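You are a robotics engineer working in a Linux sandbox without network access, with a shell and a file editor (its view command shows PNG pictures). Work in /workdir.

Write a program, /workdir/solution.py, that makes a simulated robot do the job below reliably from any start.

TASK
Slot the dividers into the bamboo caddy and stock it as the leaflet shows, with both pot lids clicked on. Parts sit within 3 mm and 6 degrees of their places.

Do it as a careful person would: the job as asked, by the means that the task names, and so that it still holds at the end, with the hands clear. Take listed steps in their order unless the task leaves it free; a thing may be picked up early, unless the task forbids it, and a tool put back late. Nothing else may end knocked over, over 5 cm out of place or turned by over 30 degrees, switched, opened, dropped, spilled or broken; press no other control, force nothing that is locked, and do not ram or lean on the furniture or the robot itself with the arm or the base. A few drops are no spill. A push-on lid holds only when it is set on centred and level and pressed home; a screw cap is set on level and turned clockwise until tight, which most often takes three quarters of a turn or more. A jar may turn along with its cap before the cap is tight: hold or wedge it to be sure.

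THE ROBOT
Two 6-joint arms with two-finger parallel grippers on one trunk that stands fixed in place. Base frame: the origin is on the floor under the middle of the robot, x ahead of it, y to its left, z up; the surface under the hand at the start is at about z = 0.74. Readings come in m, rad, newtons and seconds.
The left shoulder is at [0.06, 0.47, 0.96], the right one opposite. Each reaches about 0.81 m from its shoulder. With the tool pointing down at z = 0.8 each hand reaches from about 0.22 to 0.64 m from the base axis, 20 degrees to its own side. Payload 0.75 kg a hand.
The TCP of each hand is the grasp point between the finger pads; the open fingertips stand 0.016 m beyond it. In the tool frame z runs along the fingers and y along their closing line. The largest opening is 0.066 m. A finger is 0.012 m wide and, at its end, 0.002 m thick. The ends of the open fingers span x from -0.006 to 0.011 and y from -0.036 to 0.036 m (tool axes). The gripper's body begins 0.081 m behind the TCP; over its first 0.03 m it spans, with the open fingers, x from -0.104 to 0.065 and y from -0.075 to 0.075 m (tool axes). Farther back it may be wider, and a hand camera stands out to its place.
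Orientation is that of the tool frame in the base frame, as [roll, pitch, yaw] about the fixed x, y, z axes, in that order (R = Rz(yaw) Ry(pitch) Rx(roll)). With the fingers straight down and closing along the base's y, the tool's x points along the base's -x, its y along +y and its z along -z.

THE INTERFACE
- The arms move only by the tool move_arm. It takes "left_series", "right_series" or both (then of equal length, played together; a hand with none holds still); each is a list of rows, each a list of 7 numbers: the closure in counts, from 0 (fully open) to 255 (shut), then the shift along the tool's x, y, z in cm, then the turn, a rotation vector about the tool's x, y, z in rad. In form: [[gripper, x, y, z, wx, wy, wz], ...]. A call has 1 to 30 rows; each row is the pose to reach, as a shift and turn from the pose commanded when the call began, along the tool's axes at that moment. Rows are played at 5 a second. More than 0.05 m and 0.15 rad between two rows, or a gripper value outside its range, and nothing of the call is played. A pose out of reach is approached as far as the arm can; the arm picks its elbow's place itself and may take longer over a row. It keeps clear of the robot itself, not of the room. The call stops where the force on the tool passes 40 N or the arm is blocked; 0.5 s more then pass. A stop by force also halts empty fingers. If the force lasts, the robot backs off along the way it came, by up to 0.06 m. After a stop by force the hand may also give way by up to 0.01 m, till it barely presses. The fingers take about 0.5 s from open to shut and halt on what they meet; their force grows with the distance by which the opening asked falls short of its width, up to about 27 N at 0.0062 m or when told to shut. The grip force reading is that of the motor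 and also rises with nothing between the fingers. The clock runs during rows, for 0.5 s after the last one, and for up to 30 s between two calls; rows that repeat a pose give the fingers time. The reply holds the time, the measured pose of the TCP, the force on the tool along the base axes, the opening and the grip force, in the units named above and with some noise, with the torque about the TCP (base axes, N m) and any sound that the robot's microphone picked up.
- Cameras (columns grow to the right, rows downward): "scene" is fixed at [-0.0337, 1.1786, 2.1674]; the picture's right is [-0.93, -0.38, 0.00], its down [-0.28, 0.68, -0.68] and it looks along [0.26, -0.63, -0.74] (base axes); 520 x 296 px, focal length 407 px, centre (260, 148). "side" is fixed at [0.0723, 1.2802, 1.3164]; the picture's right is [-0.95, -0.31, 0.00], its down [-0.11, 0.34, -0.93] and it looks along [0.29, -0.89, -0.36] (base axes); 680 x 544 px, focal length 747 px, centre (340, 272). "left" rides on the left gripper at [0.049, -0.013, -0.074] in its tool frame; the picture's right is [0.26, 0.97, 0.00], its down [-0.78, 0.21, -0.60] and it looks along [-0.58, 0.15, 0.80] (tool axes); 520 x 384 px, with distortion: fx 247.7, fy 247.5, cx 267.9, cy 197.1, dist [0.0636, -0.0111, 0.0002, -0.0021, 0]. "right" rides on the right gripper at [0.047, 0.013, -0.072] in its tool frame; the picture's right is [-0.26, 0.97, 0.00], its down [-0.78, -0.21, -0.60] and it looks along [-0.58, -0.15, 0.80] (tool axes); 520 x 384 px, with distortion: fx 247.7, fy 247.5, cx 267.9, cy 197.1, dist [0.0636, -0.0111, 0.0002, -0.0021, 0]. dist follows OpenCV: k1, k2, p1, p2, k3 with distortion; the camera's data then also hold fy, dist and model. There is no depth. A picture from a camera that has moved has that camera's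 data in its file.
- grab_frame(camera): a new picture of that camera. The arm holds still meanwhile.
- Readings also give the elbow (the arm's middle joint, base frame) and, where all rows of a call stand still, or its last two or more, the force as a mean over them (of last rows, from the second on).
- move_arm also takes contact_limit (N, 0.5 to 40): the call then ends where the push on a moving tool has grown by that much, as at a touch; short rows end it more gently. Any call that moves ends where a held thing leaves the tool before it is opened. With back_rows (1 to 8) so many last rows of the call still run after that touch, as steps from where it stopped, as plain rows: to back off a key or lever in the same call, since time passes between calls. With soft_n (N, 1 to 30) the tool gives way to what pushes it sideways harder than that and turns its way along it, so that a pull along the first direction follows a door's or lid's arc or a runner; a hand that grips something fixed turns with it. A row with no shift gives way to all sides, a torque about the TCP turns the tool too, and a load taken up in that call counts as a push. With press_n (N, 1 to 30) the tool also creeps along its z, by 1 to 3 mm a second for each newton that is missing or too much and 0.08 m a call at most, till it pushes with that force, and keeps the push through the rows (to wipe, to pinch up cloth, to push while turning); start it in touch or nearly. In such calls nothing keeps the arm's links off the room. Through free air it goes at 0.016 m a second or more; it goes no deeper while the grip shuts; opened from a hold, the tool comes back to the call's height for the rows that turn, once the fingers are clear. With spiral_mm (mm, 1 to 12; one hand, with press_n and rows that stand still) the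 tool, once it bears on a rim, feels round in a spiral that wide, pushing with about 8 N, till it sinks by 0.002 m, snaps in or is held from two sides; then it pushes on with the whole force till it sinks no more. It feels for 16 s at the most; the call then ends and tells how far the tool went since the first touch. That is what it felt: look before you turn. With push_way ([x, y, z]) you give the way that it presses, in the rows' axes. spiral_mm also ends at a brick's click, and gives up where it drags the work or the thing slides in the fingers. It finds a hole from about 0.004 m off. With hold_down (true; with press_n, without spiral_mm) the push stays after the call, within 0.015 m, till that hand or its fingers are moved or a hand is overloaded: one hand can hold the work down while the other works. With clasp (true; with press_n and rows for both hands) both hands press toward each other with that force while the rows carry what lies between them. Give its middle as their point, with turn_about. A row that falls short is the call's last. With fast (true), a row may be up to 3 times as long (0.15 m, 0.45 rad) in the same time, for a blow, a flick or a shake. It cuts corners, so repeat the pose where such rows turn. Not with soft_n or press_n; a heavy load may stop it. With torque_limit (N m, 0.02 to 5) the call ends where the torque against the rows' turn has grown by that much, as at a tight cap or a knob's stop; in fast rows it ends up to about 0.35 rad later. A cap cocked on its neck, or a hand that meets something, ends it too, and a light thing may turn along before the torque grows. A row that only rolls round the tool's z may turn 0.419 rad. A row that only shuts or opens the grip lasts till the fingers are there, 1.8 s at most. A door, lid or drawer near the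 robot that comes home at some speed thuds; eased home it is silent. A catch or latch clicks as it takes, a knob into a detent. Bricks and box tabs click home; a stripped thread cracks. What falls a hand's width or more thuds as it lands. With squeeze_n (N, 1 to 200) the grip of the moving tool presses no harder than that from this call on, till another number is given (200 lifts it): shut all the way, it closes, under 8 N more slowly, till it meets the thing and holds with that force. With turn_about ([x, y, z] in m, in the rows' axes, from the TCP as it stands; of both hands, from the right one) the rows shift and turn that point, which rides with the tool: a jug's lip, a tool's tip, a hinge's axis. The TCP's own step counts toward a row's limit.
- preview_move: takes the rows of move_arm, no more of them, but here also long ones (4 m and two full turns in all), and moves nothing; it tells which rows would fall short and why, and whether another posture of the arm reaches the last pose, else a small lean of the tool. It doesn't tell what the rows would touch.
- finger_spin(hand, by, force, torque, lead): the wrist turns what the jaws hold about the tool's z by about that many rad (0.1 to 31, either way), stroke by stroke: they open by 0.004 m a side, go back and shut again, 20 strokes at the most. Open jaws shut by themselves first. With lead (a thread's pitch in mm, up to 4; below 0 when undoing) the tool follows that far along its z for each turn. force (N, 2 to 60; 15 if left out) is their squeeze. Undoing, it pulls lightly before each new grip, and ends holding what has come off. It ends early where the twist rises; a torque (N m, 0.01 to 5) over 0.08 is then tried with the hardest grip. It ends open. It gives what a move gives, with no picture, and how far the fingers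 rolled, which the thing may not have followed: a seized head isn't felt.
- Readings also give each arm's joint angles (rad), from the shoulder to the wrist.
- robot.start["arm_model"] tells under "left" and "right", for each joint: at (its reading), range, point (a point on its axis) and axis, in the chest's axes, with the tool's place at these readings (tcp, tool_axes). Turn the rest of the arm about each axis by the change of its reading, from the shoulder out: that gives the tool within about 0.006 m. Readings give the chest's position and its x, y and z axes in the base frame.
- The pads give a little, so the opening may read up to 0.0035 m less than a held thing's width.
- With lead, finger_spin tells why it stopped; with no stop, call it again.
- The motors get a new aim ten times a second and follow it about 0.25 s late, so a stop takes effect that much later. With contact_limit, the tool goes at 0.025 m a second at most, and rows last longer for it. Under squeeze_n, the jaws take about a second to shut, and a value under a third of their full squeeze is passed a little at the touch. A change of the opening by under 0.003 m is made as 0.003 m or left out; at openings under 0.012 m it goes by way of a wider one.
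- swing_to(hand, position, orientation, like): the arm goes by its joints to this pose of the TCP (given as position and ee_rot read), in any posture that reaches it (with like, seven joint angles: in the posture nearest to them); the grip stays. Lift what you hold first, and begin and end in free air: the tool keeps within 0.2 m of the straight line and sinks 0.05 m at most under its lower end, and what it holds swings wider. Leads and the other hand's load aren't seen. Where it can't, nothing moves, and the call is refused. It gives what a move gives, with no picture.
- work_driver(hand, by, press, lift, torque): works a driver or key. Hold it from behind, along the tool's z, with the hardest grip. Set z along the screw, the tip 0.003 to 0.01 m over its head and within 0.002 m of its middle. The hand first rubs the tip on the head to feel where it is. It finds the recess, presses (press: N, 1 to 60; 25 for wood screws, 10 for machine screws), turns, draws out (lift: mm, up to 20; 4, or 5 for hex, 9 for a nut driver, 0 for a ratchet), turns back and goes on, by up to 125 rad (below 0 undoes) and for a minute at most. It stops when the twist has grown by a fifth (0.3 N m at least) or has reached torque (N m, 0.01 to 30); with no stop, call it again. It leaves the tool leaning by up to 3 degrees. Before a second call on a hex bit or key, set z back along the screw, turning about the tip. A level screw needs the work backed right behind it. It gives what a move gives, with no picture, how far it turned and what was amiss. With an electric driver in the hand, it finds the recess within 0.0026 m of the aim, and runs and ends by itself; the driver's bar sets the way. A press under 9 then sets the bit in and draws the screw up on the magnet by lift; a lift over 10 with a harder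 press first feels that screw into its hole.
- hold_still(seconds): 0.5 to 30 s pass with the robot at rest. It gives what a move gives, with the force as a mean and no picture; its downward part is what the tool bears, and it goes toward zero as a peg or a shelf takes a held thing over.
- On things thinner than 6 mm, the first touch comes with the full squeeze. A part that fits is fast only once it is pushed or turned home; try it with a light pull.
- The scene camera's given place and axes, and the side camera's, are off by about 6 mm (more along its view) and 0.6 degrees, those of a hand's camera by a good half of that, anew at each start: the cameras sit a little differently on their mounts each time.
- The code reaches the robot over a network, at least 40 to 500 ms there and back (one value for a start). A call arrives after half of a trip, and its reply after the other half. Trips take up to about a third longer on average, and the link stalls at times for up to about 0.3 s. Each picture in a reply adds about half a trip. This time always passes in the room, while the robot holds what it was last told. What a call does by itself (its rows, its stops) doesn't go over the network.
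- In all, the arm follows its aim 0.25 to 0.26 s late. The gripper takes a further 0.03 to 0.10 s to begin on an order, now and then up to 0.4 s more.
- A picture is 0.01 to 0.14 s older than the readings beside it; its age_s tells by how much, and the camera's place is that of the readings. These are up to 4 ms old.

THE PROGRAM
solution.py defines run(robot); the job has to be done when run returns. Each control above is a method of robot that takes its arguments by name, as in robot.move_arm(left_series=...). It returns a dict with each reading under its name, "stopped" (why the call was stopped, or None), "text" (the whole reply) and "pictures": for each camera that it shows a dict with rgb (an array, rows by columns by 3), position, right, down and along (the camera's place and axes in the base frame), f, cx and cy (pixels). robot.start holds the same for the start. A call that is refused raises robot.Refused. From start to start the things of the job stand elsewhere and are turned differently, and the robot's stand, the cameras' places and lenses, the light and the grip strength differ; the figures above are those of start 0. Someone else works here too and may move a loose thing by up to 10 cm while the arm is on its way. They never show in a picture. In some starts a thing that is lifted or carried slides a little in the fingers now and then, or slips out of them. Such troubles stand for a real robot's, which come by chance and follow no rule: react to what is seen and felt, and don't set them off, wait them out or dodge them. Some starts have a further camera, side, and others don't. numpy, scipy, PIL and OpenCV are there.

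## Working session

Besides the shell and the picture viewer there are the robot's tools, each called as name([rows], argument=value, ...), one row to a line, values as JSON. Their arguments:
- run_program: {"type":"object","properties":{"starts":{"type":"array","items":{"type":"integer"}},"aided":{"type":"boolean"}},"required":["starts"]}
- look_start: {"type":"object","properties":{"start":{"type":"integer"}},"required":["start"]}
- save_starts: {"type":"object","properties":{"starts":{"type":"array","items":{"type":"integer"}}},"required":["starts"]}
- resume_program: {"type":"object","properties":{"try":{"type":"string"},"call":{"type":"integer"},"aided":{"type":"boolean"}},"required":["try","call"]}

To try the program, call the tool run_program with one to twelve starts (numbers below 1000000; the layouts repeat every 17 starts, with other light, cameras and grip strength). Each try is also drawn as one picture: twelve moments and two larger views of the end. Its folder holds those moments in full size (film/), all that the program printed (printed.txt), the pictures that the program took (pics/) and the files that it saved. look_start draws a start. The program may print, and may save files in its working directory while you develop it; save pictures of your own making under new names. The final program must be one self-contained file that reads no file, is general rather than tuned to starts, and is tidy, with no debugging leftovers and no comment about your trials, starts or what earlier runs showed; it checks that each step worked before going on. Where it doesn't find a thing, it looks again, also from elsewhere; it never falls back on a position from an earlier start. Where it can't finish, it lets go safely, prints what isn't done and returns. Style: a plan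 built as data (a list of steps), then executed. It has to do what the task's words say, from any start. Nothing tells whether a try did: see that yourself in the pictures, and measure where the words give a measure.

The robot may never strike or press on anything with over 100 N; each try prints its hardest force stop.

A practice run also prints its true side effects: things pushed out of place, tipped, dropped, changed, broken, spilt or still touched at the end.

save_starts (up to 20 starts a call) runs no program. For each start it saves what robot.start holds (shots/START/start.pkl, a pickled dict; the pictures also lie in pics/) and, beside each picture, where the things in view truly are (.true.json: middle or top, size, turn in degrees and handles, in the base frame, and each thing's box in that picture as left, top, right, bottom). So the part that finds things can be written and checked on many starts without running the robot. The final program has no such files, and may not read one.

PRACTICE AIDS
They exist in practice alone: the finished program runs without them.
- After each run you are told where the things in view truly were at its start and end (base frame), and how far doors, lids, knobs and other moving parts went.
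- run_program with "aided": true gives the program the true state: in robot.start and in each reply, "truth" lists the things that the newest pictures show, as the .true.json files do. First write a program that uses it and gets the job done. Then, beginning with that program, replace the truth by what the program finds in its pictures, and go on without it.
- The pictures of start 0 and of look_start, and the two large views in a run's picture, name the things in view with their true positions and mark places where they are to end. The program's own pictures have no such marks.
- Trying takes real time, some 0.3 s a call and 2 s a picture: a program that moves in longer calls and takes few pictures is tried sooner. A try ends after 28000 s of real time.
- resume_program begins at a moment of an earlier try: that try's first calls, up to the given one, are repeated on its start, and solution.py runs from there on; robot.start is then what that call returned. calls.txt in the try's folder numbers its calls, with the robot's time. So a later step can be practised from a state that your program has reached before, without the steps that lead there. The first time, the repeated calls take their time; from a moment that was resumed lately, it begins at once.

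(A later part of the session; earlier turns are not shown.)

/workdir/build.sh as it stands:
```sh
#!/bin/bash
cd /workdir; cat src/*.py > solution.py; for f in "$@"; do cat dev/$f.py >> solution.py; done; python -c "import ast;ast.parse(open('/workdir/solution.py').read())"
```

```bash
cd /workdir && cat src/f_planning.py
```

```text
# ---------------------------------------------------------------- planning

@dataclass(frozen=True)
class Grip:
    """How a kind of thing is held; lengths are in mm."""
    width: float
    squeeze: float   # N
    headings: int    # how many ways round the fingers can take it
    depths: tuple    # of the fingertips under the thing's top, the best first
    body: tuple      # x, z, closing axis and width of the spots where it may be pinched once it has fallen
    offsets: tuple = (0,)  # of the fingertips from the thing's middle
    drops: tuple = (0,)    # how far it may slide down its compartment where the fingers have no room to follow
    skews: tuple = (0,)    # degrees by which the fingers may be off square, to fetch it nearer


WAIST = (0, 15, Y, 40), (0, 30, Y, 40)
END_TABS = (81.5, 27, X, 48.5), (30.5, 9, X, 48.5)   # one finger goes into a slot, the other past the divider's end
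GRIPS = {"divider": Grip(5, 200, 2, (13, 10), ((35, 18, Y, 5), (35, 18, Z, 36), (80, 18, Z, 36), *END_TABS), (-24, 24)),
         "bottle": Grip(23, 15, 24, (16.5,), ((0, 18, Y, 38), (0, 34, Y, 38), (0, 50, Y, 38))),
         "box": Grip(40, 7, 4, (13, 10, 7.5), WAIST, (0, -9, 9), (0, 9, 18), (0, -14, 14, -28, 28)),
         "pot": Grip(40, 12, 24, (14, 10), WAIST, drops=(0, 9, 18)),
         "lid": Grip(16, 200, 24, (13.5,), ((0, 10.5, Y, 41),)),
         "closed pot": Grip(16, 200, 24, (13.5,), WAIST)}
TILTS = np.array([0, 12, 22, 30, 37, 44, 50, 56]) * DEG
FINGERTIP = np.array([(-6, 0, 16), (9, 0, 16)]) * MM
CAMERA_AXIS = np.array([-0.6, 0, 0.8])
FREE_VIEW = np.array([0, -0.35])  # the way from a camera to the middle of what the fingers leave free
LONGEST_REACH = 0.585  # from the shoulder to the wrist
RISE = 0.1
ROOMY = 0.04
DETOUR = 2
PICK_PLAY, RELEASE_PLAY = 10 * MM, 4 * MM
TOPPLED = 25 * DEG
MEETING = frame((0.36, 0, 1.0))
ATTITUDES = frame(turn=Rotation.random(2500, np.random.default_rng(0)).as_rotvec())
STAND_OFF, WITHDRAWN = 0.035, 0.1


def hand_points(opening):
    points = fingers(round(opening / MM)).skin(4 * MM)
    points = points[(points[:, Z] > -0.02) | (np.arange(len(points)) % 4 == 0)]
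    return np.concatenate([points, HAND_BODY.skin(16 * MM)])


def obstacles(world, side):
    """What a hand has to keep clear of."""
    return [thing for thing in world.found() if thing.carrier != side] + world.blinds(side)


def shaft(world, side):
    """A hand at all the heights where the other one would meet it, as either goes straight up or down."""
    return [part for rise in np.linspace(-0.18, 0.18, 11)
            for part in hand_parts(along(Z, rise) @ world.tool(side), world.openings[side])]


def clearance(world, poses, points, things):
    """For each pose of some points, how far they keep from the table and some things, up to ROOMY."""
    spots = place(poses, points)
    gaps = np.minimum(spots[..., Z].min(-1) - TABLE_Z, ROOMY)
    owners, spots = np.repeat(np.arange(len(poses)), len(points)), spots.reshape(-1, 3)
    for thing in things:
        pose = world.pose(thing)
        corners = place(pose, thing.shape.corners)
        near = np.flatnonzero(spots[:, Z] < corners[:, Z].max() + ROOMY)
        for axis in (X, Y):
            own = spots[near, axis]
            near = near[(own > corners[:, axis].min() - ROOMY) & (own < corners[:, axis].max() + ROOMY)]
        np.minimum.at(gaps, owners[near], thing.shape.distance(place(inverse(pose), spots[near])))
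    return gaps


def strain(joints):
    """What a posture costs: more with a nearly straight elbow or wrist, endless beyond the joints' range."""
    straight = np.maximum((63, 32) - joints[..., [2, 4]] / DEG, 0) / (13, 17)
    return np.where(((joints > JOINT_LOW) & (joints < JOINT_HIGH)).all(-1), (straight ** 2).sum(-1), np.inf)


def grasps(thing):
    """Tool poses in a thing's frame, by heading and manner, and what each manner costs. The fingers close level."""
    grip = GRIPS[thing.kind]
    heading, tilt, spin, depth, offset = combinations(turns_of(thing), TILTS, (0, np.pi),
                                                      np.array(grip.depths) * MM, np.array(grip.offsets) * MM)
    turn = tool_turn(0, tilt, spin)
    over_tip = -place(turn, FINGERTIP)[..., Z].min(-1)
    holds = (about(Z, heading) @ along(X, offset - (over_tip - depth / 2) * np.tan(tilt))
             @ along(Z, thing.shape.height - depth + over_tip) @ turn)
    cost = (tilt / (35 * DEG)) ** 2 + (depth.max() - depth) / (5 * MM) + np.abs(offset) / (30 * MM)
    return holds.reshape(grip.headings, -1, 4, 4), cost.reshape(grip.headings, -1)


def pinches(thing):
    """Tool poses in a thing's frame that take its body from any side, its widths there, and what each costs."""
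    body = np.array(GRIPS[thing.kind].body)
    spins = (0,) if thing.kind in ROUND else (0, np.pi)
    spot, heading, swing, spin, depth = combinations(range(len(body)), turns_of(thing), np.arange(24) * 15 * DEG,
                                                     spins, np.array([4, 8, 12]) * MM)
    x, z, axis, width = (body[spot] * (MM, MM, 1, MM)).T
    closing = np.eye(3)[axis.astype(int)]
    middles = about(Z, heading) @ along(X, x) @ along(Z, z) @ frame(turn=np.cross((0, np.pi / 2, 0), closing))
    holds = middles @ about(Y, swing) @ about(Z, spin) @ frame(-FINGERTIP.mean(0)) @ along(Z, depth)
    inner, *tips = (thing.shape.distance((middles @ along(Y, way * (width + PICK_PLAY) / 2))[:, :3, 3])
                    for way in (0, -1, 1))
    fits = (inner < 0) & (np.min(tips, 0) > 0)
    cost = (np.abs(depth - 8 * MM) / (10 * MM) + np.abs(z - 0.4 * thing.shape.height) / (20 * MM)
            + np.maximum(-holds[:, Z, Z], 0) + x / 0.1 + DETOUR * closing[:, X])
    return holds[fits], width[fits], cost[fits]


def width_across(thing, hold):
    """How wide a thing's top is between the fingers, for a tool pose in its frame."""
    return GRIPS[thing.kind].width * MM * (1 if thing.kind in ROUND else np.abs(hold[:2, Y]).sum())


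def squared_up(thing, hold, opening):
    """A tool pose in a thing's frame, as it is once the pads have centred it and, by the opening, lie flat on it."""
    skewed = thing.kind == "box" and opening > (GRIPS["box"].width + 1.5) * MM
    closing = unit(hold[:3, Y] * (1, 1, 0)) if skewed or thing.kind in ROUND else unit(np.round(0.75 * hold[:3, Y]))
    spot = hold[:3, 3]
    centred = spot - closing * np.clip(closing @ (spot - thing.shape.middle), *span(PICK_PLAY / 2))
    return frame(centred, np.cross(hold[:3, Y], closing)) @ frame(-spot) @ hold


def lead_in(world, thing, grasp, height, back=0.0):
    """The tool on its way to a grasp: from above, square to the closing line, or over the top of a thing in a hand."""
    pose = world.pose(thing)
    up, closing = pose[:3, Z] if thing.carrier in SIDES else np.eye(3)[Z], (pose @ grasp)[:3, Y]
    return frame(height * unit(up - closing * (closing @ up))) @ pose @ grasp @ along(Z, -back)


def neighbours(world, side, thing):
    """What stands round a thing that a hand takes or puts down."""
    return [other for other in world.found() + world.blinds(side)[:1] if other not in [thing] + world.riders(thing)]


def effort(world, side, tools, opening, thing):
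    """What it costs a hand to come straight down to each of some poses, and its joints there."""
    joints = world.joints_for(side, tools)
    above = world.joints_for(side, along(Z, RISE) @ tools)
    cost = (strain(joints) + strain(above)) / 2
    cost[np.abs(above - joints).max(-1) > 1] = np.inf
    possible = np.isfinite(cost)
    gap = clearance(world, tools[possible], hand_points(opening), neighbours(world, side, thing)) / MM
    cost[possible] += np.where(gap > 0, (np.maximum(7 - gap, 0) / 3.5) ** 2 + (20 - np.minimum(gap, 20)) / 40, np.inf)
    return cost, joints


def leaving(world, side, tools, thing):
    """What it costs a hand to let go of a thing at each of some poses, its joints there, and the drop."""
    grip = GRIPS[thing.kind]
    drops = np.array(grip.drops) * MM
    costs, joints = effort(world, side, along(Z, drops) @ tools[..., None, :, :], grip.width * MM + RELEASE_PLAY, thing)
    costs += drops / (7 * MM)
    return costs.min(-1), joints[..., 0, :], drops[costs.argmin(-1)]


def picks(world, thing, pose):
    """For each hand, the cost and the joints of each grasp of a thing that stands at a pose."""
    holds, awkward = grasps(thing)
    ways = {side: effort(world, side, pose @ holds, GRIPS[thing.kind].width * MM + PICK_PLAY, thing) for side in SIDES}
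    return {side: (cost + awkward / 2, joints) for side, (cost, joints) in ways.items()}


def puts(world, thing, pose):
    """For each hand, the cost and the joints of each grasp with which it may leave a thing at a pose."""
    holds, awkward = grasps(thing)
    ways = {side: leaving(world, side, pose @ holds, thing) for side in SIDES}
    return {side: (cost + awkward / 2, joints) for side, (cost, joints, _) in ways.items()}


def cheapest(ways):
    return min(cost.min() for cost, _ in ways.values())


@dataclass
class Transfer:
    """One pick and place: the thing ends at its target, turned about its own axis by turn."""
    cost: float
    side: str = None
    grasp: np.ndarray = None
    turn: float = 0.0
    stopover: tuple = None   # carrier and pose in it, where the thing can't go straight to its place


def turns_of(thing):
    return np.arange(GRIPS[thing.kind].headings) * 2 * np.pi / GRIPS[thing.kind].headings


def transfer(thing, picking, putting):
    """The best pair of a pick and a put, with any turn at the target that the thing's symmetry allows."""
    holds, best = grasps(thing)[0], Transfer(np.inf)
    for side, (k, turn) in itertools.product(SIDES, enumerate(turns_of(thing))):
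        (first, start), (last, end) = picking[side], (np.roll(part, -k, 0) for part in putting[side])
        lean = lean_of(forward(side, (start + end) / 2) @ inverse(holds))
        cost = (first + last + 0.1 * np.abs(end - start).max(-1)
                + np.where(lean < TOPPLED, (lean / (20 * DEG)) ** 2, np.inf))
        pick = np.unravel_index(cost.argmin(), cost.shape)
        if cost[pick] < best.cost:
            best = Transfer(cost[pick], side, holds[pick], turn)
    return best


def free_slots(world, divider):
    """Places for a divider in the other rest's empty slots, midway or shifted along them, as rest and pose in it."""
    others = [other for other in world.found() if other is not divider]
    for rest in (other for other in others if other.kind == "rest" and other is not divider.carrier):
        rows = (0,) if rest.shape is LONG_REST else (-REST_PITCH, 0, REST_PITCH)
        for share, y in itertools.product((0, -0.5, 0.5), rows):
            slot = frame((share * rest.shape.high[X], y * MM, REST_FLOOR * MM))
            if clearance(world, (along(Z, 6 * MM) @ world.place_on(rest, slot))[None], divider.shape.points,
                         [other for other in others if other is not rest])[0] > 10 * MM:
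                yield rest, slot


def stopovers(world, thing):
    """Free places to put a thing down on its way, as carrier and pose in it: slots of the rests, or the table."""
    if thing.kind == "divider":
        return list(free_slots(world, thing))
    x, y = combinations(np.arange(0.24, 0.6, 0.01), np.arange(-0.45, 0.45, 0.01))
    on_top = (np.column_stack([x, y, np.ones(len(x))]) @ world.table.T).max(1) < -0.02
    x, y = x[on_top], y[on_top]
    spots = np.column_stack([x, y, np.full(len(x), TABLE_Z + 8 * MM)])
    room = np.min([other.shape.distance(place(inverse(world.pose(other)), spots))
                   for other in world.found() if other is not thing], 0)
    far = np.hypot(x - SHOULDER[X], np.abs(y) + SHOULDER[Y]) - 2 * np.minimum(room, 0.06) + (room < 0.034)
    places = []
    while len(places) < 8 and far.min(initial=1) < 1:
        best = far.argmin()
        places.append(best)
        far += length(spots - spots[best]) < 0.05
    yaws = (0, 30, 60) if thing.kind == "box" else (0,)
    return [(None, on_table(x[i], y[i], yaw * DEG)) for i in places for yaw in yaws]


def plan_transfer(world, thing, target):
    """The first pick and place of the best way to a target; None if there is none."""
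    skews = {skew: picks(world, thing, world.pose(thing) @ about(Z, skew))
             for skew in np.array(GRIPS[thing.kind].skews) * DEG}
    skew = min(skews, key=lambda skew: cheapest(skews[skew]) + (2 * DETOUR + abs(skew) / (14 * DEG) if skew else 0))
    picking, putting = skews[skew], puts(world, thing, target)
    best = Transfer(np.inf) if skew else transfer(thing, picking, putting)
    for stopover in stopovers(world, thing):
        if best.cost <= DETOUR + 1.5 * (cheapest(picking) + cheapest(putting)) + 0.5:
            break
        pose = world.place_on(*stopover)
        onward = DETOUR + transfer(thing, picks(world, thing, pose), putting).cost
        if onward < best.cost:
            way = transfer(thing, picking, puts(world, thing, pose))
            way.cost, way.stopover = way.cost + onward, stopover
            best = min(best, way, key=lambda way: way.cost)
    if not np.isfinite(best.cost):
        return None
    best.grasp, best.turn = about(Z, skew) @ best.grasp, best.turn - skew
    return best


def meeting_cost(side, tools):
    """What some poses cost a hand that meets the other one: it keeps to its own side, and its camera looks down."""
    wrist = (tools[..., :3, 3] - HAND * tools[..., :3, Z]) * (1, SIDES[side], 1)
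    near, far = (backward(side, tools @ along(Z, -back)) for back in (0, WITHDRAWN))
    possible = (wrist > (0.17, 0.06, 0.97)).all(-1) & (wrist[..., X] < 0.45) & (np.abs(near - far).max(-1) < 0.7)
    return np.where(possible, strain(near) + strain(far) + 2 + 2 * tools[..., Z, :3] @ CAMERA_AXIS, np.inf)


def onward_costs(world, side, thing, target):
    """For each grasp, what it costs a hand to leave a thing at its target or at a stop on the way."""
    holds, awkward = grasps(thing)
    poses = [target] + [world.place_on(*stopover) for stopover in stopovers(world, thing)[:6]]
    return awkward + np.min([leaving(world, side, pose @ holds, thing)[0].min(0) + DETOUR * (pose is not target)
                             for pose in poses], 0)


def plan_handover(world, giver, thing, hold, width, onward):
    """What it costs to pass a thing to the other hand, the pose to offer it in, and that hand's grasp."""
    holds, cost = grasps(thing)[0].reshape(-1, 4, 4), onward.ravel()
    apart = np.isfinite(cost) & (holds[:, :3, Z] @ hold[:3, Z] < 0.25)
    if not apart.any():
        return np.inf, None, None
    holds, cost = holds[apart], cost[apart]
    body, tips = hand_parts(MEETING @ hold, width + PICK_PLAY)
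    points, bulk = hand_points(GRIPS[thing.kind].width * MM + PICK_PLAY), HAND_BODY.skin(16 * MM)
    for own, theirs, least in ((points, tips, 2 * MM), (points, body, 10 * MM), (bulk, tips, 10 * MM)):
        gap = np.min([clearance(world, MEETING @ along(Z, up) @ holds, own, [theirs]) for up in (0, STAND_OFF)], 0)
        cost = cost + np.where(gap > least, 3 * least / np.maximum(gap, least), np.inf)
    offers = MEETING @ ATTITUDES @ frame(-thing.shape.middle)
    giving = meeting_cost(giver, offers @ hold)
    offer, grasp = combinations(np.argsort(giving)[:500], np.argsort(cost)[:120])
    total = giving[offer] + cost[grasp] + meeting_cost(OTHER[giver], offers[offer] @ holds[grasp])
    best = total.argmin()
    return total[best], offers[offer[best]], holds[grasp[best]]


def plan_rescue(world, thing, target):
    """The hand, the pinch and its width with which a fallen thing is best taken to be passed on; or None."""
    holds, widths, awkward = pinches(thing)
    tools = along(Z, 4 * MM) @ world.pose(thing) @ holds   # the fingertips may touch the table
    slant = np.pi - lean_of(tools)
    awkward = awkward + np.where(slant < 60 * DEG, (slant / (45 * DEG)) ** 2 + (tools[:, Z, Y] / 0.35) ** 2, np.inf)
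    best, least = None, np.inf
    for side in SIDES:
        cost, onward = awkward.copy(), onward_costs(world, OTHER[side], thing, target)
        for width in set(widths):
            own = np.isfinite(cost) & (widths == width)
            cost[own] += effort(world, side, tools[own], width + PICK_PLAY, thing)[0]
        for i in np.argsort(cost)[[0, 1, 3, 7, 15, 31]]:
            if cost[i] + onward.min() < least:
                total = cost[i] + plan_handover(world, side, thing, holds[i], widths[i], onward)[0]
                if total < least:
                    best, least = (side, holds[i], widths[i]), total
    return best


def release_cost(world, thing, poses):
    """What it costs to put a thing down at each of some poses, held as it is, and the drops."""
    costs, joints, drops = leaving(world, thing.carrier, poses @ inverse(world.local(thing)), thing)
    return costs + np.abs(joints - world.joints[thing.carrier]).max(-1), drops


def release_opening(world, thing, least):
    """The opening that leaves the fingers as far from a held thing as from its neighbours."""
    side, openings = thing.carrier, least + np.arange(RELEASE_PLAY, 0.018, 2 * MM)
    gaps = [clearance(world, world.tool(side)[None], hand_points(opening), neighbours(world, side, thing))[0]
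            for opening in openings]
    return openings[np.minimum(gaps, (openings - least) / 2).argmax()]


def plan_release(world, thing):
    """The easiest free place to stand a thing that is in a hand, as carrier and pose in it; or None."""
    places = [(carrier, spot @ about(Z, turn)) for carrier, spot in stopovers(world, thing) for turn in turns_of(thing)]
    if not places:
        return None
    costs, _ = release_cost(world, thing, np.array([world.place_on(*where) for where in places]))
    return places[costs.argmin()] if np.isfinite(costs.min()) else None


def lifted(side, tool, rises):
    """Poses at some heights straight over a tool's, but drawn in where the arm would be stretched straight."""
    tools = along(Z, rises) @ tool
    wrist = tool[:3, 3] - HAND * tool[:3, Z] - shoulder_of(side)
    limit = np.sqrt(max(LONGEST_REACH, length(wrist) + 3 * MM) ** 2 - (wrist[Z] + rises) ** 2)
    tools[..., :2, 3] -= np.multiply.outer(np.maximum(length(wrist[:2]) - limit, 0), unit(wrist[:2]))
    return tools


def raised(world, side, joints, points, height):
    """Joints on the way up till some points that ride with the tool are above a height."""
    tool = world.tool(side, joints)
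    rise = height - place(tool, points)[:, Z].min()
    if rise <= 0:
        return joints[None]
    return world.joints_for(side, lifted(side, tool, np.linspace(0, rise, 2 + int(rise / 0.02))[1:]))


def route(world, side, goal, points):
    """A path of joint angles that goes up, across and down, high enough to clear everything."""
    start, best = world.joints[side], (-np.inf, None)
    far = length(np.diff(world.tool(side, np.array([start, goal]))[:, :3, 3], axis=0)[0]) + 0.1 * length(goal - start)
    wary = far > 0.12 or len(world.found()) < len(world.things)
    for height in (0, 0.82, 0.86, 0.89, 0.92, 0.96, 1.0)[2 * int(wary):]:
        up, down = (raised(world, side, end, points, height) for end in (start, goal))
        across = world.tool(side, np.linspace(up[-1], down[-1], 4 + int(far / 0.015)))
        gap = clearance(world, across, points, obstacles(world, side)).min()
        best = max(best, (gap, [*up, *down[::-1], goal]), key=lambda option: option[0])
        if gap > min(0.03, 0.008 + 0.1 * far):
            break
    return best[1]


def sight(world, spots, eyes, things):
    """For each of some eyes, the share of some spots that none of the things hides."""
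    seen = np.ones((len(spots), len(eyes)), bool)
    for thing in things:
        back = inverse(world.pose(thing))
        for own, spot in zip(seen, place(back, spots)):
            own &= thing.shape.cast(spot, place(back, eyes) - spot)[0] > 1
    return seen.mean(0)


def viewpoint(world, arm, spots, distance, azimuth, pitch, lowest=0.0):
    """Joints from which an arm's camera sees some spots past its fingers, about from a given way; or None."""
    heading, tilt, spin, farther = combinations(np.arange(12) * 30 * DEG, np.array([0, 15, 30, 45]) * DEG,
                                                np.arange(24) * 15 * DEG, (1, 1.15, 1.3, 1.5))
    tools = tool_turn(heading, tilt, spin)
    cameras = tools @ arm.mount
    rays = cameras[:, :3, :3] @ unit(np.append(FREE_VIEW, 1))
    eyes = spots.mean(0) - distance * farther[:, None] * rays
    tools[:, :3, 3] = eyes - cameras[:, :3, 3]
    joints = world.joints_for(arm.side, tools)
    wanted = np.array([np.sin(pitch) * np.cos(azimuth), np.sin(pitch) * np.sin(azimuth), -np.cos(pitch)])
    cost = (length(rays - wanted) + 0.7 * farther + 0.3 * tilt + 0.05 * np.abs(joints - arm.joints).max(1)
            + 0.05 * strain(joints))
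    wrists_apart = SIDES[arm.side] * (tools - world.tool(OTHER[arm.side]))[:, Y] @ (0, 0, -HAND, 1)
    cost[(tools[:, X, 3] < 0.17) | (length((tools[:, :3, 3] - shoulder_of(arm.side))[:, :2]) < 0.17)
         | (wrists_apart < 0.2)] = np.inf
    things, points = obstacles(world, arm.side), hand_points(FULL_OPENING)
    possible = np.flatnonzero(np.isfinite(cost))
    ahead = (spots - eyes[:, None]) @ cameras[:, :3, :3]
    framed = (np.abs(ahead[..., :2] / ahead[..., Z:] - FREE_VIEW) < (0.85, 0.33)).all(-1)
    cost[possible] -= 2 * sight(world, spots, eyes[possible], things) + 2 * framed[possible].mean(1)
    for batch in np.array_split(np.argsort(cost)[:1200], 12):
        hand = place(tools[batch], points)
        good = (np.isfinite(cost[batch]) & (hand[..., Z].min(1) > lowest)
                & (clearance(world, tools[batch], points, things) > 0.025))
        good[good] = clearance(world, tools[batch[good]], points, shaft(world, OTHER[arm.side])) > 0.022
        if not any(thing.kind == "leaflet" for thing in world.found()):
            good &= (hand[..., X] - 0.6 * (hand[..., Z] - TABLE_Z)).max(1) < 0.55
        if good.any():
            return joints[batch[good.argmax()]]
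    return None
```

```bash
cd /workdir && cat src/b_shapes.py; cat dev/tight.py; ls; ls -d tries/* 2>/dev/null | tail -12
```

```text
# ------------------------------------------------------------------ shapes
# Sizes are in mm here. A shape's origin is the middle of its foot.

# Red, green and blue of a level face, as multiples of the grey table's.
COLOURS = {
    "white": (1.43, 1.4, 1.34), "grey": (0.9, 0.87, 0.84), "black": (0.6, 0.6, 0.6), "hand": (0.3, 0.3, 0.3),
    "bamboo": (1.2, 0.94, 0.59), "beech": (1.11, 0.89, 0.65), "walnut": (0.84, 0.62, 0.46),
    "blue": (0.72, 0.89, 1.16), "yellow": (1.46, 1.23, 0.6), "green": (0.75, 1.05, 0.74), "pink": (1.46, 1.01, 1.09),
    "purple": (0.94, 0.75, 1.1), "orange": (1.48, 0.96, 0.55),
}
EDGE_STEP = 1.5 * MM


class Solid:
    """A convex body: its planes, and samples of its edges (point, step, both normals)."""

    def __init__(self, colour, corners):
        self.colour = np.array(COLOURS[colour], float)
        self.corners = np.array(corners, float) * MM
        hull = ConvexHull(self.corners)
        self.planes, face = np.unique(hull.equations.round(6) + 0.0, axis=0, return_inverse=True)
        face, samples = face.ravel(), []
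        for one, corner in np.argwhere(face[:, None] < face[hull.neighbors]):
            start, end = self.corners[np.delete(hull.simplices[one], corner)]
            normals = self.planes[face[[one, hull.neighbors[one, corner]]], :3]
            count = max(1, round(length(end - start) / EDGE_STEP))
            step = (end - start) / count
            samples += [[start + (i + 0.5) * step, step, *normals] for i in range(count)]
        self.edges = np.array(samples)
        self.triangles = self.corners[hull.simplices]


class Shape:
    """A rigid body made of convex solids; the seams between them don't count as edges."""

    def __init__(self, *solids):
        self.solids = solids
        edges = np.concatenate([solid.edges for solid in solids])
        for own, other in ((2, 3), (3, 2)):
            point, normal = edges[:, 0], edges[:, own]
            inward = unit(np.cross(normal, np.cross(normal, edges[:, other])))
            edges = edges[self.distance(point + 0.02 * MM * (normal + inward)) > 0]
        self.edges = edges
        self.corners = np.concatenate([solid.corners for solid in solids])
        self.low, self.high = self.corners.min(0), self.corners.max(0)
        self.middle, self.radius = (self.low + self.high) / 2, length(self.high - self.low) / 2
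        self.height = self.high[Z]
        self.points = self.edges[::4, 0]

    def distance(self, points):
        """About how far points lie outside the shape; below zero inside."""
        return np.min([(points @ s.planes[:, :3].T + s.planes[:, 3]).max(-1) for s in self.solids], 0)

    @functools.lru_cache(maxsize=64)
    def skin(self, spacing):
        """Points all over the surface, about so far apart."""
        points = [self.corners]
        for a, b, c in np.concatenate([solid.triangles for solid in self.solids]):
            u, v = combinations(*[np.linspace(0, 1, 2 + int(length(end - a) / spacing)) for end in (b, c)])
            points.append((a + np.outer(u, b - a) + np.outer(v, c - a))[u + v < 1.001])
        points = np.concatenate(points)
        return points[np.unique(np.round(1.3 * points / spacing), axis=0, return_index=True)[1]]

    def cast(self, origin, rays):
        """Depth, colour and normal of what each ray meets first."""
        depth, colour, normal = np.full(len(rays), np.inf), np.zeros(rays.shape), np.zeros(rays.shape)
        near = np.flatnonzero(length(np.cross(self.middle - origin, unit(rays))) < self.radius)
        for solid in self.solids:
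            slope = rays[near] @ solid.planes[:, :3].T + 1e-12
            crossing = -(solid.planes[:, :3] @ origin + solid.planes[:, 3]) / slope
            entries = np.where(slope < 0, crossing, -np.inf)
            entry = entries.max(1)
            hit = (entry > 0) & (entry < np.where(slope > 0, crossing, np.inf).min(1)) & (entry < depth[near])
            depth[near[hit]], colour[near[hit]] = entry[hit], solid.colour
            normal[near[hit]] = solid.planes[entries[hit].argmax(1), :3]
        return depth, colour, normal


def block(colour, xs, ys, zs):
    return Solid(colour, list(itertools.product(xs, ys, zs)))


def lathe(colour, *profile):
    """A round solid through the given (radius, height) pairs."""
    angles = np.arange(32) * 2 * np.pi / 32
    return Solid(colour, [(r * np.cos(a), r * np.sin(a), z) for r, z in profile for a in angles])


def board(*outline):
    """A piece of a divider from its outline of (x, z) pairs."""
    return Solid("walnut", [(x, y, z) for x, z in outline for y in (-2.5, 2.5)])


def lid_top(z):
    """The disc and the knob of a lid that lies on a rim at a height."""
    return (lathe("beech", (20.5, z + 1), (20.5, z + 5.5), (20, z + 6)),
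            lathe("beech", (8, z + 6), (8, z + 20), (7, z + 21)))


def span(half):
    return -half, half


FLOOR = 8
PITCH = 51
CADDY = Shape(
    block("bamboo", span(108.5), span(57.5), (0, FLOOR)),
    *[block("bamboo", span(108.5), (52.5 * s, 57.5 * s), (0, 44)) for s in (-1, 1)],
    *[block("bamboo", (103.5 * s, 108.5 * s), span(57.5), (0, 44)) for s in (-1, 1)],
    *[block("bamboo", (x0 * s, x1 * s), (48.5 * t, 52.5 * t), (0, 44))
      for x0, x1 in ((3.1, 47.9), (54.1, 103.5)) for s in (-1, 1) for t in (-1, 1)],
    *[block("bamboo", (99.5 * s, 103.5 * s), (3.1 * t, 52.5 * t), (0, 44)) for s in (-1, 1) for t in (-1, 1)])
LONG_DIVIDER = Shape(
    board((-100, 0), (100, 0), (102.5, 2.5), (102.5, 18), (-102.5, 18), (-102.5, 2.5)),
    *[board((3 * s, 0), (48 * s, 0), (48 * s, 34), (46 * s, 36), (5 * s, 36), (3 * s, 34)) for s in (-1, 1)],
    *[board((54 * s, 3), (102.5 * s, 3), (102.5 * s, 33.5), (100 * s, 36), (56 * s, 36), (54 * s, 34))
      for s in (-1, 1)])
SHORT_DIVIDER = Shape(
    board((-51.5, 18), (51.5, 18), (51.5, 33.5), (49, 36), (-49, 36), (-51.5, 33.5)),
    *[board((5 * s, 0), (49 * s, 0), (51.5 * s, 2.5), (51.5 * s, 18), (3 * s, 18), (3 * s, 2)) for s in (-1, 1)])
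REST_FLOOR = 6
REST_PITCH = 40
LONG_REST = Shape(block("beech", span(60), span(22), (0, REST_FLOOR)),
                  *[block("beech", span(60), (3.2 * s, 9 * s), (0, 16)) for s in (-1, 1)])
SHORT_REST = Shape(block("beech", span(40), span(62), (0, REST_FLOOR)),
                   *[block("beech", span(40), (y + 3.2 * s, y + 9 * s), (0, 16))
                     for y in (-REST_PITCH, 0, REST_PITCH) for s in (-1, 1)])
PLUG = 7
RIM = 58
LID = Shape(lathe("white", (15.5, 0), (16.5, PLUG + 1)), *lid_top(PLUG))
LEAFLET = Shape(Solid("white", [(x, y, z) for x in span(210) for y, z in ((-96, 0), (93, 265), (93, 0))]))
PLATFORM = Shape(block("hand", (-100, 177), span(650), (42, 97)))


def bottle(colour):
    return Shape(lathe(colour, (19, 0), (19, 64), (12, 73)), lathe(colour, (11.6, 73), (11.6, 90)))


def carton(colour):
    return Shape(block(colour, span(20), span(20), (0, 60)))


def pot(colour):
    return Shape(lathe(colour, (20, 0), (20, RIM)), lathe("grey", (17, RIM - 1), (17, RIM + 0.05)))


def closed_pot(colour):
    return Shape(lathe(colour, (20, 0), (20, RIM + 1)), *lid_top(RIM))


@functools.lru_cache(maxsize=64)
def fingers(opening_mm):
    """Both fingers in the tool frame."""
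    wedge = [(-1.08, 0, 15.96), (8.76, 0, 15.96), (-1.08, 2, 15.96), (8.76, 2, 15.96),
             (24.23, 6.03, -40), (-20.44, 5.17, -40), (20.28, 25.82, -40), (-20.44, 25.82, -40)]
    knuckle = [(x * s, y, z) for x, z in ((25.5, -39), (30.5, -46), (31.5, -62)) for y in (4, 26) for s in (-1, 1)]
    return Shape(*[Solid("hand", [(x, (y + opening_mm / 2) * s, z) for x, y, z in part])
                   for part in (wedge, knuckle) for s in (-1, 1)])


HAND_BODY = Shape(block("hand", span(33), span(75), (-130, -62)), block("hand", (33, 65), span(28), (-115, -66)),
                  block("hand", (-104, -55), span(24), (-135, -86)), block("hand", span(40), span(35), (-235, -130)))


# ======== practice: centre the bottles again and again
ROUNDS=2
_ins=Job.inspect
def _i2(j):
    for s in PLAN[4:8]: object.__setattr__(s,'within',.5)
    return _ins(j)
Job.inspect=_i2
build.sh
dev
pics
runs
shots
solution.py
src
start0
```

```bash
cd /workdir && cp -r src /tmp/src_038 && cp solution.py /tmp/solution_038.py && ./build.sh footer && ls runs | tail -3
```

```text
038_start17007
038_start17008
038_start17009
```

run_program(starts=[17000,17005,17009,17006], aided=true)

```text
start 17000: the program ran to its end; ended at 1707 s after 859 calls; force stops 0; side effects: none; picture: runs/039_start17000/film.png
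truly, at the start (base frame, m): bamboo caddy middle [0.489, 0.038, 0.762], turned 99.0 degrees; long divider middle [0.291, 0.063, 0.764], turned -89.0 degrees; short divider middle [0.28, 0.272, 0.764], turned -121.0 degrees; short divider middle [0.314, 0.251, 0.764], turned -121.0 degrees; short divider middle [0.349, 0.231, 0.764], turned -121.0 degrees; mini shampoo middle [0.395, -0.171, 0.785], turned 46.0 degrees; mini conditioner middle [0.519, -0.362, 0.785], turned 123.0 degrees; mini shower gel middle [0.42, -0.313, 0.785], turned -63.0 degrees; mini lotion middle [0.492, -0.219, 0.785], turned 17.0 degrees; swab pot middle [0.308, 0.453, 0.769], turned 145.0 degrees; cotton pad pot middle [0.542, 0.272, 0.769], turned -177.0 degrees; shower cap box middle [0.357, -0.003, 0.77], turned -101.0 degrees; bath cube box middle [0.337, -0.358, 0.77], turned 175.0 degrees; pot lid middle [0.485, 0.474, 0.754], turned -179.0 degrees; pot lid middle [0.369, 0.365, 0.754], turned 98.0 degrees; slotted rest middle [0.314, 0.251, 0.748], turned -121.0 degrees
truly, at the end (base frame, m): bamboo caddy middle [0.494, 0.042, 0.762], turned 100.0 degrees; long divider middle [0.493, 0.042, 0.766], turned -80.0 degrees; short divider middle [0.485, 0.092, 0.766], turned -170.0 degrees; short divider middle [0.493, 0.042, 0.766], turned -170.0 degrees; short divider middle [0.502, -0.008, 0.766], turned -170.0 degrees; mini shampoo middle [0.481, -0.037, 0.793], turned 27.0 degrees; mini conditioner middle [0.472, 0.014, 0.793], turned 133.0 degrees; mini shower gel middle [0.464, 0.063, 0.793], turned -22.0 degrees; mini lotion middle [0.455, 0.113, 0.793], turned 87.0 degrees; swab pot middle [0.531, -0.029, 0.777], turned 36.0 degrees; cotton pad pot middle [0.504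, 0.121, 0.777], turned 176.0 degrees; shower cap box middle [0.523, 0.022, 0.778], turned -80.0 degrees; bath cube box middle [0.514, 0.071, 0.778], turned -170.0 degrees; pot lid middle [0.504, 0.121, 0.813], turned 115.0 degrees; pot lid middle [0.531, -0.029, 0.813], turned 112.0 degrees; slotted rest middle [0.316, 0.25, 0.748], turned -121.0 degrees
T: shower cap box isn't where it was.
True 0.9/1.7 1.2/2.2 0.7/0.6 0.2/0.4 0.4/0.8 0.6/0.8 0.6/1.7 1.1/1.7
The caddy is stocked and both lids are clicked on.
gap 19 elbow 40 calls 859 clock 1707.1 cpu 155 wall 1394

start 17005: the program ran to its end; ended at 2018 s after 1073 calls; force stops 0; side effects: none; picture: runs/039_start17005/film.png
truly, at the start (base frame, m): bamboo caddy middle [0.409, 0.08, 0.762], turned -90.0 degrees; long divider middle [0.218, 0.014, 0.764], turned -82.0 degrees; short divider middle [0.249, 0.365, 0.764], turned -116.0 degrees; short divider middle [0.285, 0.348, 0.764], turned -116.0 degrees; short divider middle [0.321, 0.33, 0.764], turned -116.0 degrees; mini shampoo middle [0.314, -0.335, 0.785], turned -9.0 degrees; mini conditioner middle [0.369, -0.077, 0.785], turned -70.0 degrees; mini shower gel middle [0.518, 0.048, 0.785], turned 13.0 degrees; mini lotion middle [0.441, -0.14, 0.785], turned 171.0 degrees; swab pot middle [0.539, 0.155, 0.769], turned 53.0 degrees; cotton pad pot middle [0.29, 0.15, 0.769], turned -83.0 degrees; shower cap box middle [0.507, -0.065, 0.77], turned -179.0 degrees; bath cube box middle [0.397, -0.221, 0.77], turned 85.0 degrees; pot lid middle [0.476, 0.31, 0.754], turned 150.0 degrees; pot lid middle [0.536, 0.233, 0.754], turned 176.0 degrees; slotted rest middle [0.218, 0.014, 0.748], turned -82.0 degrees
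truly, at the end (base frame, m): bamboo caddy middle [0.41, 0.079, 0.762], turned -89.0 degrees; long divider middle [0.41, 0.079, 0.766], turned -89.0 degrees; short divider middle [0.411, 0.028, 0.766], turned -179.0 degrees; short divider middle [0.411, 0.079, 0.766], turned -179.0 degrees; short divider middle [0.41, 0.13, 0.766], turned -179.0 degrees; mini shampoo middle [0.435, 0.155, 0.793], turned -9.0 degrees; mini conditioner middle [0.437, 0.104, 0.793], turned -87.0 degrees; mini shower gel middle [0.436, 0.054, 0.793], turned -2.0 degrees; mini lotion middle [0.437, 0.002, 0.793], turned -173.0 degrees; swab pot middle [0.384, 0.155, 0.777], turned 52.0 degrees; cotton pad pot middle [0.386, 0.002, 0.777], turned -112.0 degrees; shower cap box middle [0.385, 0.104, 0.778], turned 90.0 degrees; bath cube box middle [0.386, 0.054, 0.778], turned 91.0 degrees; pot lid middle [0.386, 0.002, 0.813], turned 106.0 degrees; pot lid middle [0.384, 0.155, 0.813], turned 175.0 degrees; slotted rest middle [0.286, 0.348, 0.748], turned -116.0 degrees
False 1.0/0.8 2.2/1.8 0.2/0.4 0.8/1.1 2.2/2.4 0.7/1.5 0.4/0.3 0.3/0.9
False 1.0/0.8 2.2/2.4 0.1/0.4 0.9/1.1 0.3/0.8 0.7/1.5 0.3/0.3 0.3/0.8
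True 1.0/0.8 1.4/1.9 0.1/0.4 0.9/1.1 0.3/0.8 0.8/1.5 0.4/0.4 0.2/0.8
The caddy is stocked and both lids are clicked on.
gap 19 elbow 36 calls 1073 clock 2017.6 cpu 195 wall 1699

start 17009: the program ran to its end; ended at 1674 s after 852 calls; force stops 0; side effects: none; picture: runs/039_start17009/film.png
truly, at the start (base frame, m): bamboo caddy middle [0.415, 0.154, 0.762], turned -95.0 degrees; long divider middle [0.229, 0.132, 0.764], turned -87.0 degrees; short divider middle [0.268, 0.362, 0.764], turned -92.0 degrees; short divider middle [0.308, 0.361, 0.764], turned -92.0 degrees; short divider middle [0.348, 0.359, 0.764], turned -92.0 degrees; mini shampoo middle [0.388, -0.123, 0.785], turned -76.0 degrees; mini conditioner middle [0.28, -0.208, 0.785], turned -95.0 degrees; mini shower gel middle [0.325, -0.298, 0.785], turned 55.0 degrees; mini lotion middle [0.545, 0.204, 0.785], turned -46.0 degrees; swab pot middle [0.493, 0.485, 0.769], turned 117.0 degrees; cotton pad pot middle [0.279, 0.564, 0.769], turned 71.0 degrees; shower cap box middle [0.28, -0.015, 0.77], turned 128.0 degrees; bath cube box middle [0.489, -0.183, 0.77], turned -149.0 degrees; pot lid middle [0.322, 0.491, 0.754], turned -44.0 degrees; pot lid middle [0.518, 0.34, 0.754], turned -175.0 degrees; slotted rest middle [0.229, 0.132, 0.748], turned -87.0 degrees
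truly, at the end (base frame, m): bamboo caddy middle [0.416, 0.153, 0.762], turned -94.0 degrees; long divider middle [0.417, 0.153, 0.766], turned -94.0 degrees; short divider middle [0.413, 0.102, 0.766], turned 176.0 degrees; short divider middle [0.417, 0.153, 0.766], turned 176.0 degrees; short divider middle [0.421, 0.204, 0.766], turned 176.0 degrees; mini shampoo middle [0.447, 0.226, 0.793], turned -4.0 degrees; mini conditioner middle [0.443, 0.175, 0.793], turned -69.0 degrees; mini shower gel middle [0.441, 0.125, 0.793], turned 156.0 degrees; mini lotion middle [0.436, 0.074, 0.793], turned -80.0 degrees; swab pot middle [0.396, 0.232, 0.777], turned 55.0 degrees; cotton pad pot middle [0.386, 0.078, 0.777], turned -32.0 degrees; shower cap box middle [0.394, 0.18, 0.778], turned 176.0 degrees; bath cube box middle [0.39, 0.128, 0.778], turned -94.0 degrees; pot lid middle [0.386, 0.078, 0.813], turned -152.0 degrees; pot lid middle [0.396, 0.232, 0.813], turned 167.0 degrees; slotted rest middle [0.308, 0.361, 0.748], turned -92.0 degrees
False 1.9/3.0 1.4/1.8 1.8/1.9 1.8/1.7 1.1/1.8 1.6/1.7 1.4/1.1 0.3/0.6
True 1.7/1.8 1.3/1.8 1.0/1.5 1.7/1.1 1.4/1.8 1.5/1.6 1.4/1.1 0.2/0.5
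The caddy is stocked and both lids are clicked on.
gap 16 elbow 38 calls 852 clock 1673.5 cpu 142 wall 1379

start 17006: the program ran to its end; ended at 1485 s after 746 calls; force stops 0; side effects: none; picture: runs/039_start17006/film.png
truly, at the start (base frame, m): bamboo caddy middle [0.384, -0.047, 0.762], turned -78.0 degrees; long divider middle [0.228, 0.042, 0.764], turned -102.0 degrees; short divider middle [0.273, 0.249, 0.764], turned -86.0 degrees; short divider middle [0.313, 0.252, 0.764], turned -86.0 degrees; short divider middle [0.353, 0.254, 0.764], turned -86.0 degrees; mini shampoo middle [0.585, -0.212, 0.785], turned 41.0 degrees; mini conditioner middle [0.519, -0.111, 0.785], turned 36.0 degrees; mini shower gel middle [0.442, -0.434, 0.785], turned -176.0 degrees; mini lotion middle [0.571, -0.028, 0.785], turned 147.0 degrees; swab pot middle [0.36, 0.117, 0.769], turned 4.0 degrees; cotton pad pot middle [0.523, 0.044, 0.769], turned 121.0 degrees; shower cap box middle [0.399, -0.248, 0.77], turned 123.0 degrees; bath cube box middle [0.302, -0.291, 0.77], turned -161.0 degrees; pot lid middle [0.364, 0.364, 0.754], turned -104.0 degrees; pot lid middle [0.482, 0.255, 0.754], turned -145.0 degrees; slotted rest middle [0.313, 0.252, 0.748], turned -86.0 degrees
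truly, at the end (base frame, m): bamboo caddy middle [0.384, -0.048, 0.762], turned -77.0 degrees; long divider middle [0.385, -0.048, 0.766], turned -77.0 degrees; short divider middle [0.396, -0.098, 0.766], turned -167.0 degrees; short divider middle [0.385, -0.048, 0.766], turned -168.0 degrees; short divider middle [0.374, 0.001, 0.766], turned -167.0 degrees; mini shampoo middle [0.393, 0.032, 0.793], turned 83.0 degrees; mini conditioner middle [0.404, -0.017, 0.793], turned 49.0 degrees; mini shower gel middle [0.415, -0.067, 0.793], turned -101.0 degrees; mini lotion middle [0.425, -0.117, 0.793], turned -170.0 degrees; swab pot middle [0.345, 0.02, 0.777], turned -11.0 degrees; cotton pad pot middle [0.377, -0.129, 0.777], turned 135.0 degrees; shower cap box middle [0.355, -0.029, 0.778], turned 102.0 degrees; bath cube box middle [0.364, -0.079, 0.778], turned -168.0 degrees; pot lid middle [0.377, -0.129, 0.813], turned -122.0 degrees; pot lid middle [0.345, 0.02, 0.813], turned 168.0 degrees; slotted rest middle [0.31, 0.252, 0.748], turned -86.0 degrees
T: left arm was stopped: stopped in row 7 (left hand): the h
False 0.2/0.7 0.6/0.9 0.1/0.7 1.2/0.5 0.6/1.5 1.3/0.9 2.8/3.9 1.1/1.5
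True 0.2/0.7 0.5/0.9 0.1/0.7 1.3/0.5 0.7/1.5 1.3/0.9 1.6/2.7 1.0/1.5
The caddy is stocked and both lids are clicked on.
gap 12 elbow 41 calls 746 clock 1484.8 cpu 133 wall 1228
```

```bash
cd /workdir && grep -n "stopped" -B25 -A22 runs/039_start17006/log.txt | cut -c1-220 | head -90
```

```text
31-    trim 3
32-  look 5 l longd=96 | rel [0.9 -1.2 40.0 -0.7 -0.2 -0.0] hand [0.3 0.1 1.4 -0.0] | err [-4.7 -2.6 0.0] tilt 1 z [47.0 84.0]
33-    dip 8.4 went 8.3 [3 4 4]
34-    reach z=35.0 [0.2 0.1 -0.0 -0.3 0.1 -0.1] F [-3 -6  4]
35-  look 6 l longd=90 | rel [-0.5 -0.2 27.5 -0.3 0.5 -0.1] hand [-0.5 0.1 2.0 0.3] | err [-4.6 -3.1 0.6] tilt 1 z [34.0 71.0]
36-    reach z=26.0 [0.6 -0.1 0.7 0.1 0.1 0.1] F [-3 -3  4]
37-  look 7 l longd=93 | rel [0.2 -0.1 18.4 0.1 0.3 0.1] hand [-0.9 0.1 1.7 0.5] | err [-4.7 -3.4 0.4] tilt 0 z [25.0 62.0]
38-    reach z=17.0 [-0.5 0.2 -0.8 0.4 0.4 -0.1] F [-7 -8  3]
39-  look 8 l longd=92 | rel [-1.5 0.7 7.6 0.4 0.2 -0.0] hand [-1.5 0.1 1.1 0.3] | err [-4.7 -3.6 0.6] tilt 0 z [15.0 52.0]
40-    reach z=6.5 [-0.3 -0.4 1.8 0.2 0.1 0.1] F [-4 -4  7]
41-  look 9 l longd=80 | rel [-0.8 -0.3 0.9 0.2 0.9 0.2] hand [-1.9 0.1 1.7 1.1] | err [-4.0 -3.4 0.9] tilt 0 z [8.0 44.0]
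42-  LETGO drop 0
43-    reach z=73.8 [-0.4 1.1 1.0 -0.1 -0.1 0.1] F [-1 -2 -9]
44-  look 10 r longd=91 | rel [0.8 -0.3 0.1 0.0 0.0 -0.0] | err [-4.1 -2.2 0.1] tilt 0 z [8.0 44.0]
45-  look 11 l longd=100 | rel [0.7 -0.3 0.1 0.0 0.0 -0.0] | err [-4.1 -2.3 0.2] tilt 0 z [8.0 44.0]
46-PICK short divider 3 left tilt 12 ^ [26.2 -0.0 39.9] call 97 t 227.0
47-  look 12 l shortd3=97 | err [-3.7 -1.4 0.1] tilt 0 z [6.0 42.0]
48-    reach z=72.0 [-0.5 0.9 -0.3 0.0 -0.5 0.2] F [ 1 -1  4]
49-  look 13 l shortd3=89 | err [-3.4 -1.4 0.2] tilt 0 z [6.0 42.0]
50-    reach z=62.1 [-0.5 0.3 -0.4 0.2 -0.3 -0.0] F [ 3 -1  5]
51-    trim 1
52-    reach z=51.1 [-0.1 -0.2 0.0 -0.0 0.2 -0.1] F [0 2 6]
53-    reach z=46.1 [-0.4 0.1 -0.2 -0.2 0.1 0.0] F [-1  0  4]
54-    fingers -> 3.9 27.0
55-PLACE short divider 3 caddy [-51.0 0.0 8.0] call 110
56:   text: stopped in row 7 (left hand): the held thing left the tool; the commanded pose is now the measured one
57:## Trying again, as the left arm was stopped: stopped in row 7 (left hand): the held thing left the tool; the commanded pose is now the measured one.
58-    fingers -> 0.0 21.1
59-    reach z=113.8 [-2.0 0.4 -4.8 -0.3 -0.9 0.1] F [-1  0 -9]
60-SEARCH short divider 3 call 113
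61-    guess shortd3 S 95 lean 0 [348.9 249.0 764.0]
62-  found [348.9 249.0 746.0] call 124
63-PICK short divider 3 left tilt 12 ^ [26.2 -0.0 39.9] call 124 t 283.6
64-  look 14 l shortd3=98 | err [-4.4 -1.2 0.3] tilt 0 z [6.0 42.0]
65-    reach z=72.2 [-0.4 0.1 -0.2 -0.1 0.0 -0.2] F [ 2 -2  5]
66-  look 15 l shortd3=95 | err [-4.3 -1.0 0.7] tilt 0 z [6.0 42.0]
67-    reach z=62.6 [-0.4 -0.2 0.5 0.2 0.1 -0.0] F [ 1 -2  4]
68-    trim 1
69-    reach z=51.6 [-0.0 0.3 -0.0 0.2 0.1 -0.1] F [ 2 -2  5]
70-    reach z=46.6 [1.1 -0.8 1.0 0.4 0.3 -0.0] F [ 1 -1  6]
71-    fingers -> 3.9 27.5
72-PLACE short divider 3 caddy [-51.0 0.0 8.0] call 136
73-    reach z=65.7 [-0.3 -0.8 3.3 0.0 -0.2 0.1] F [ 7 -7 -7]
74-  look 16 l  | rel [0.2 -1.3 55.4 -0.3 -0.1 0.1] hand [-0.0 0.0 0.0 0.0] | err [-4.2 -1.8 0.4] tilt 0 z [63.0 99.0]
75-  look 17 r shortd3=80 | rel [0.2 -1.4 55.3 -0.4 -0.2 0.2] hand [-0.1 -0.1 -0.1 -0.1] | err [-4.2 -1.6 0.3] tilt 0 z [63.0 99.0]
76-    reach z=51.0 [0.3 -0.8 -0.4 -0.5 -0.3 0.3] F [0 1 4]
77-    trim 1
78-  look 18 r shortd3=75 | rel [1.0 0.4 36.6 0.1 0.2 0.2] hand [0.2 -0.1 0.2 0.2] | err [-4.5 -1.2 0.6] tilt 0 z [44.0 80.0]
79-    dip 4.8 went 3.7 [-2  5  4]
```

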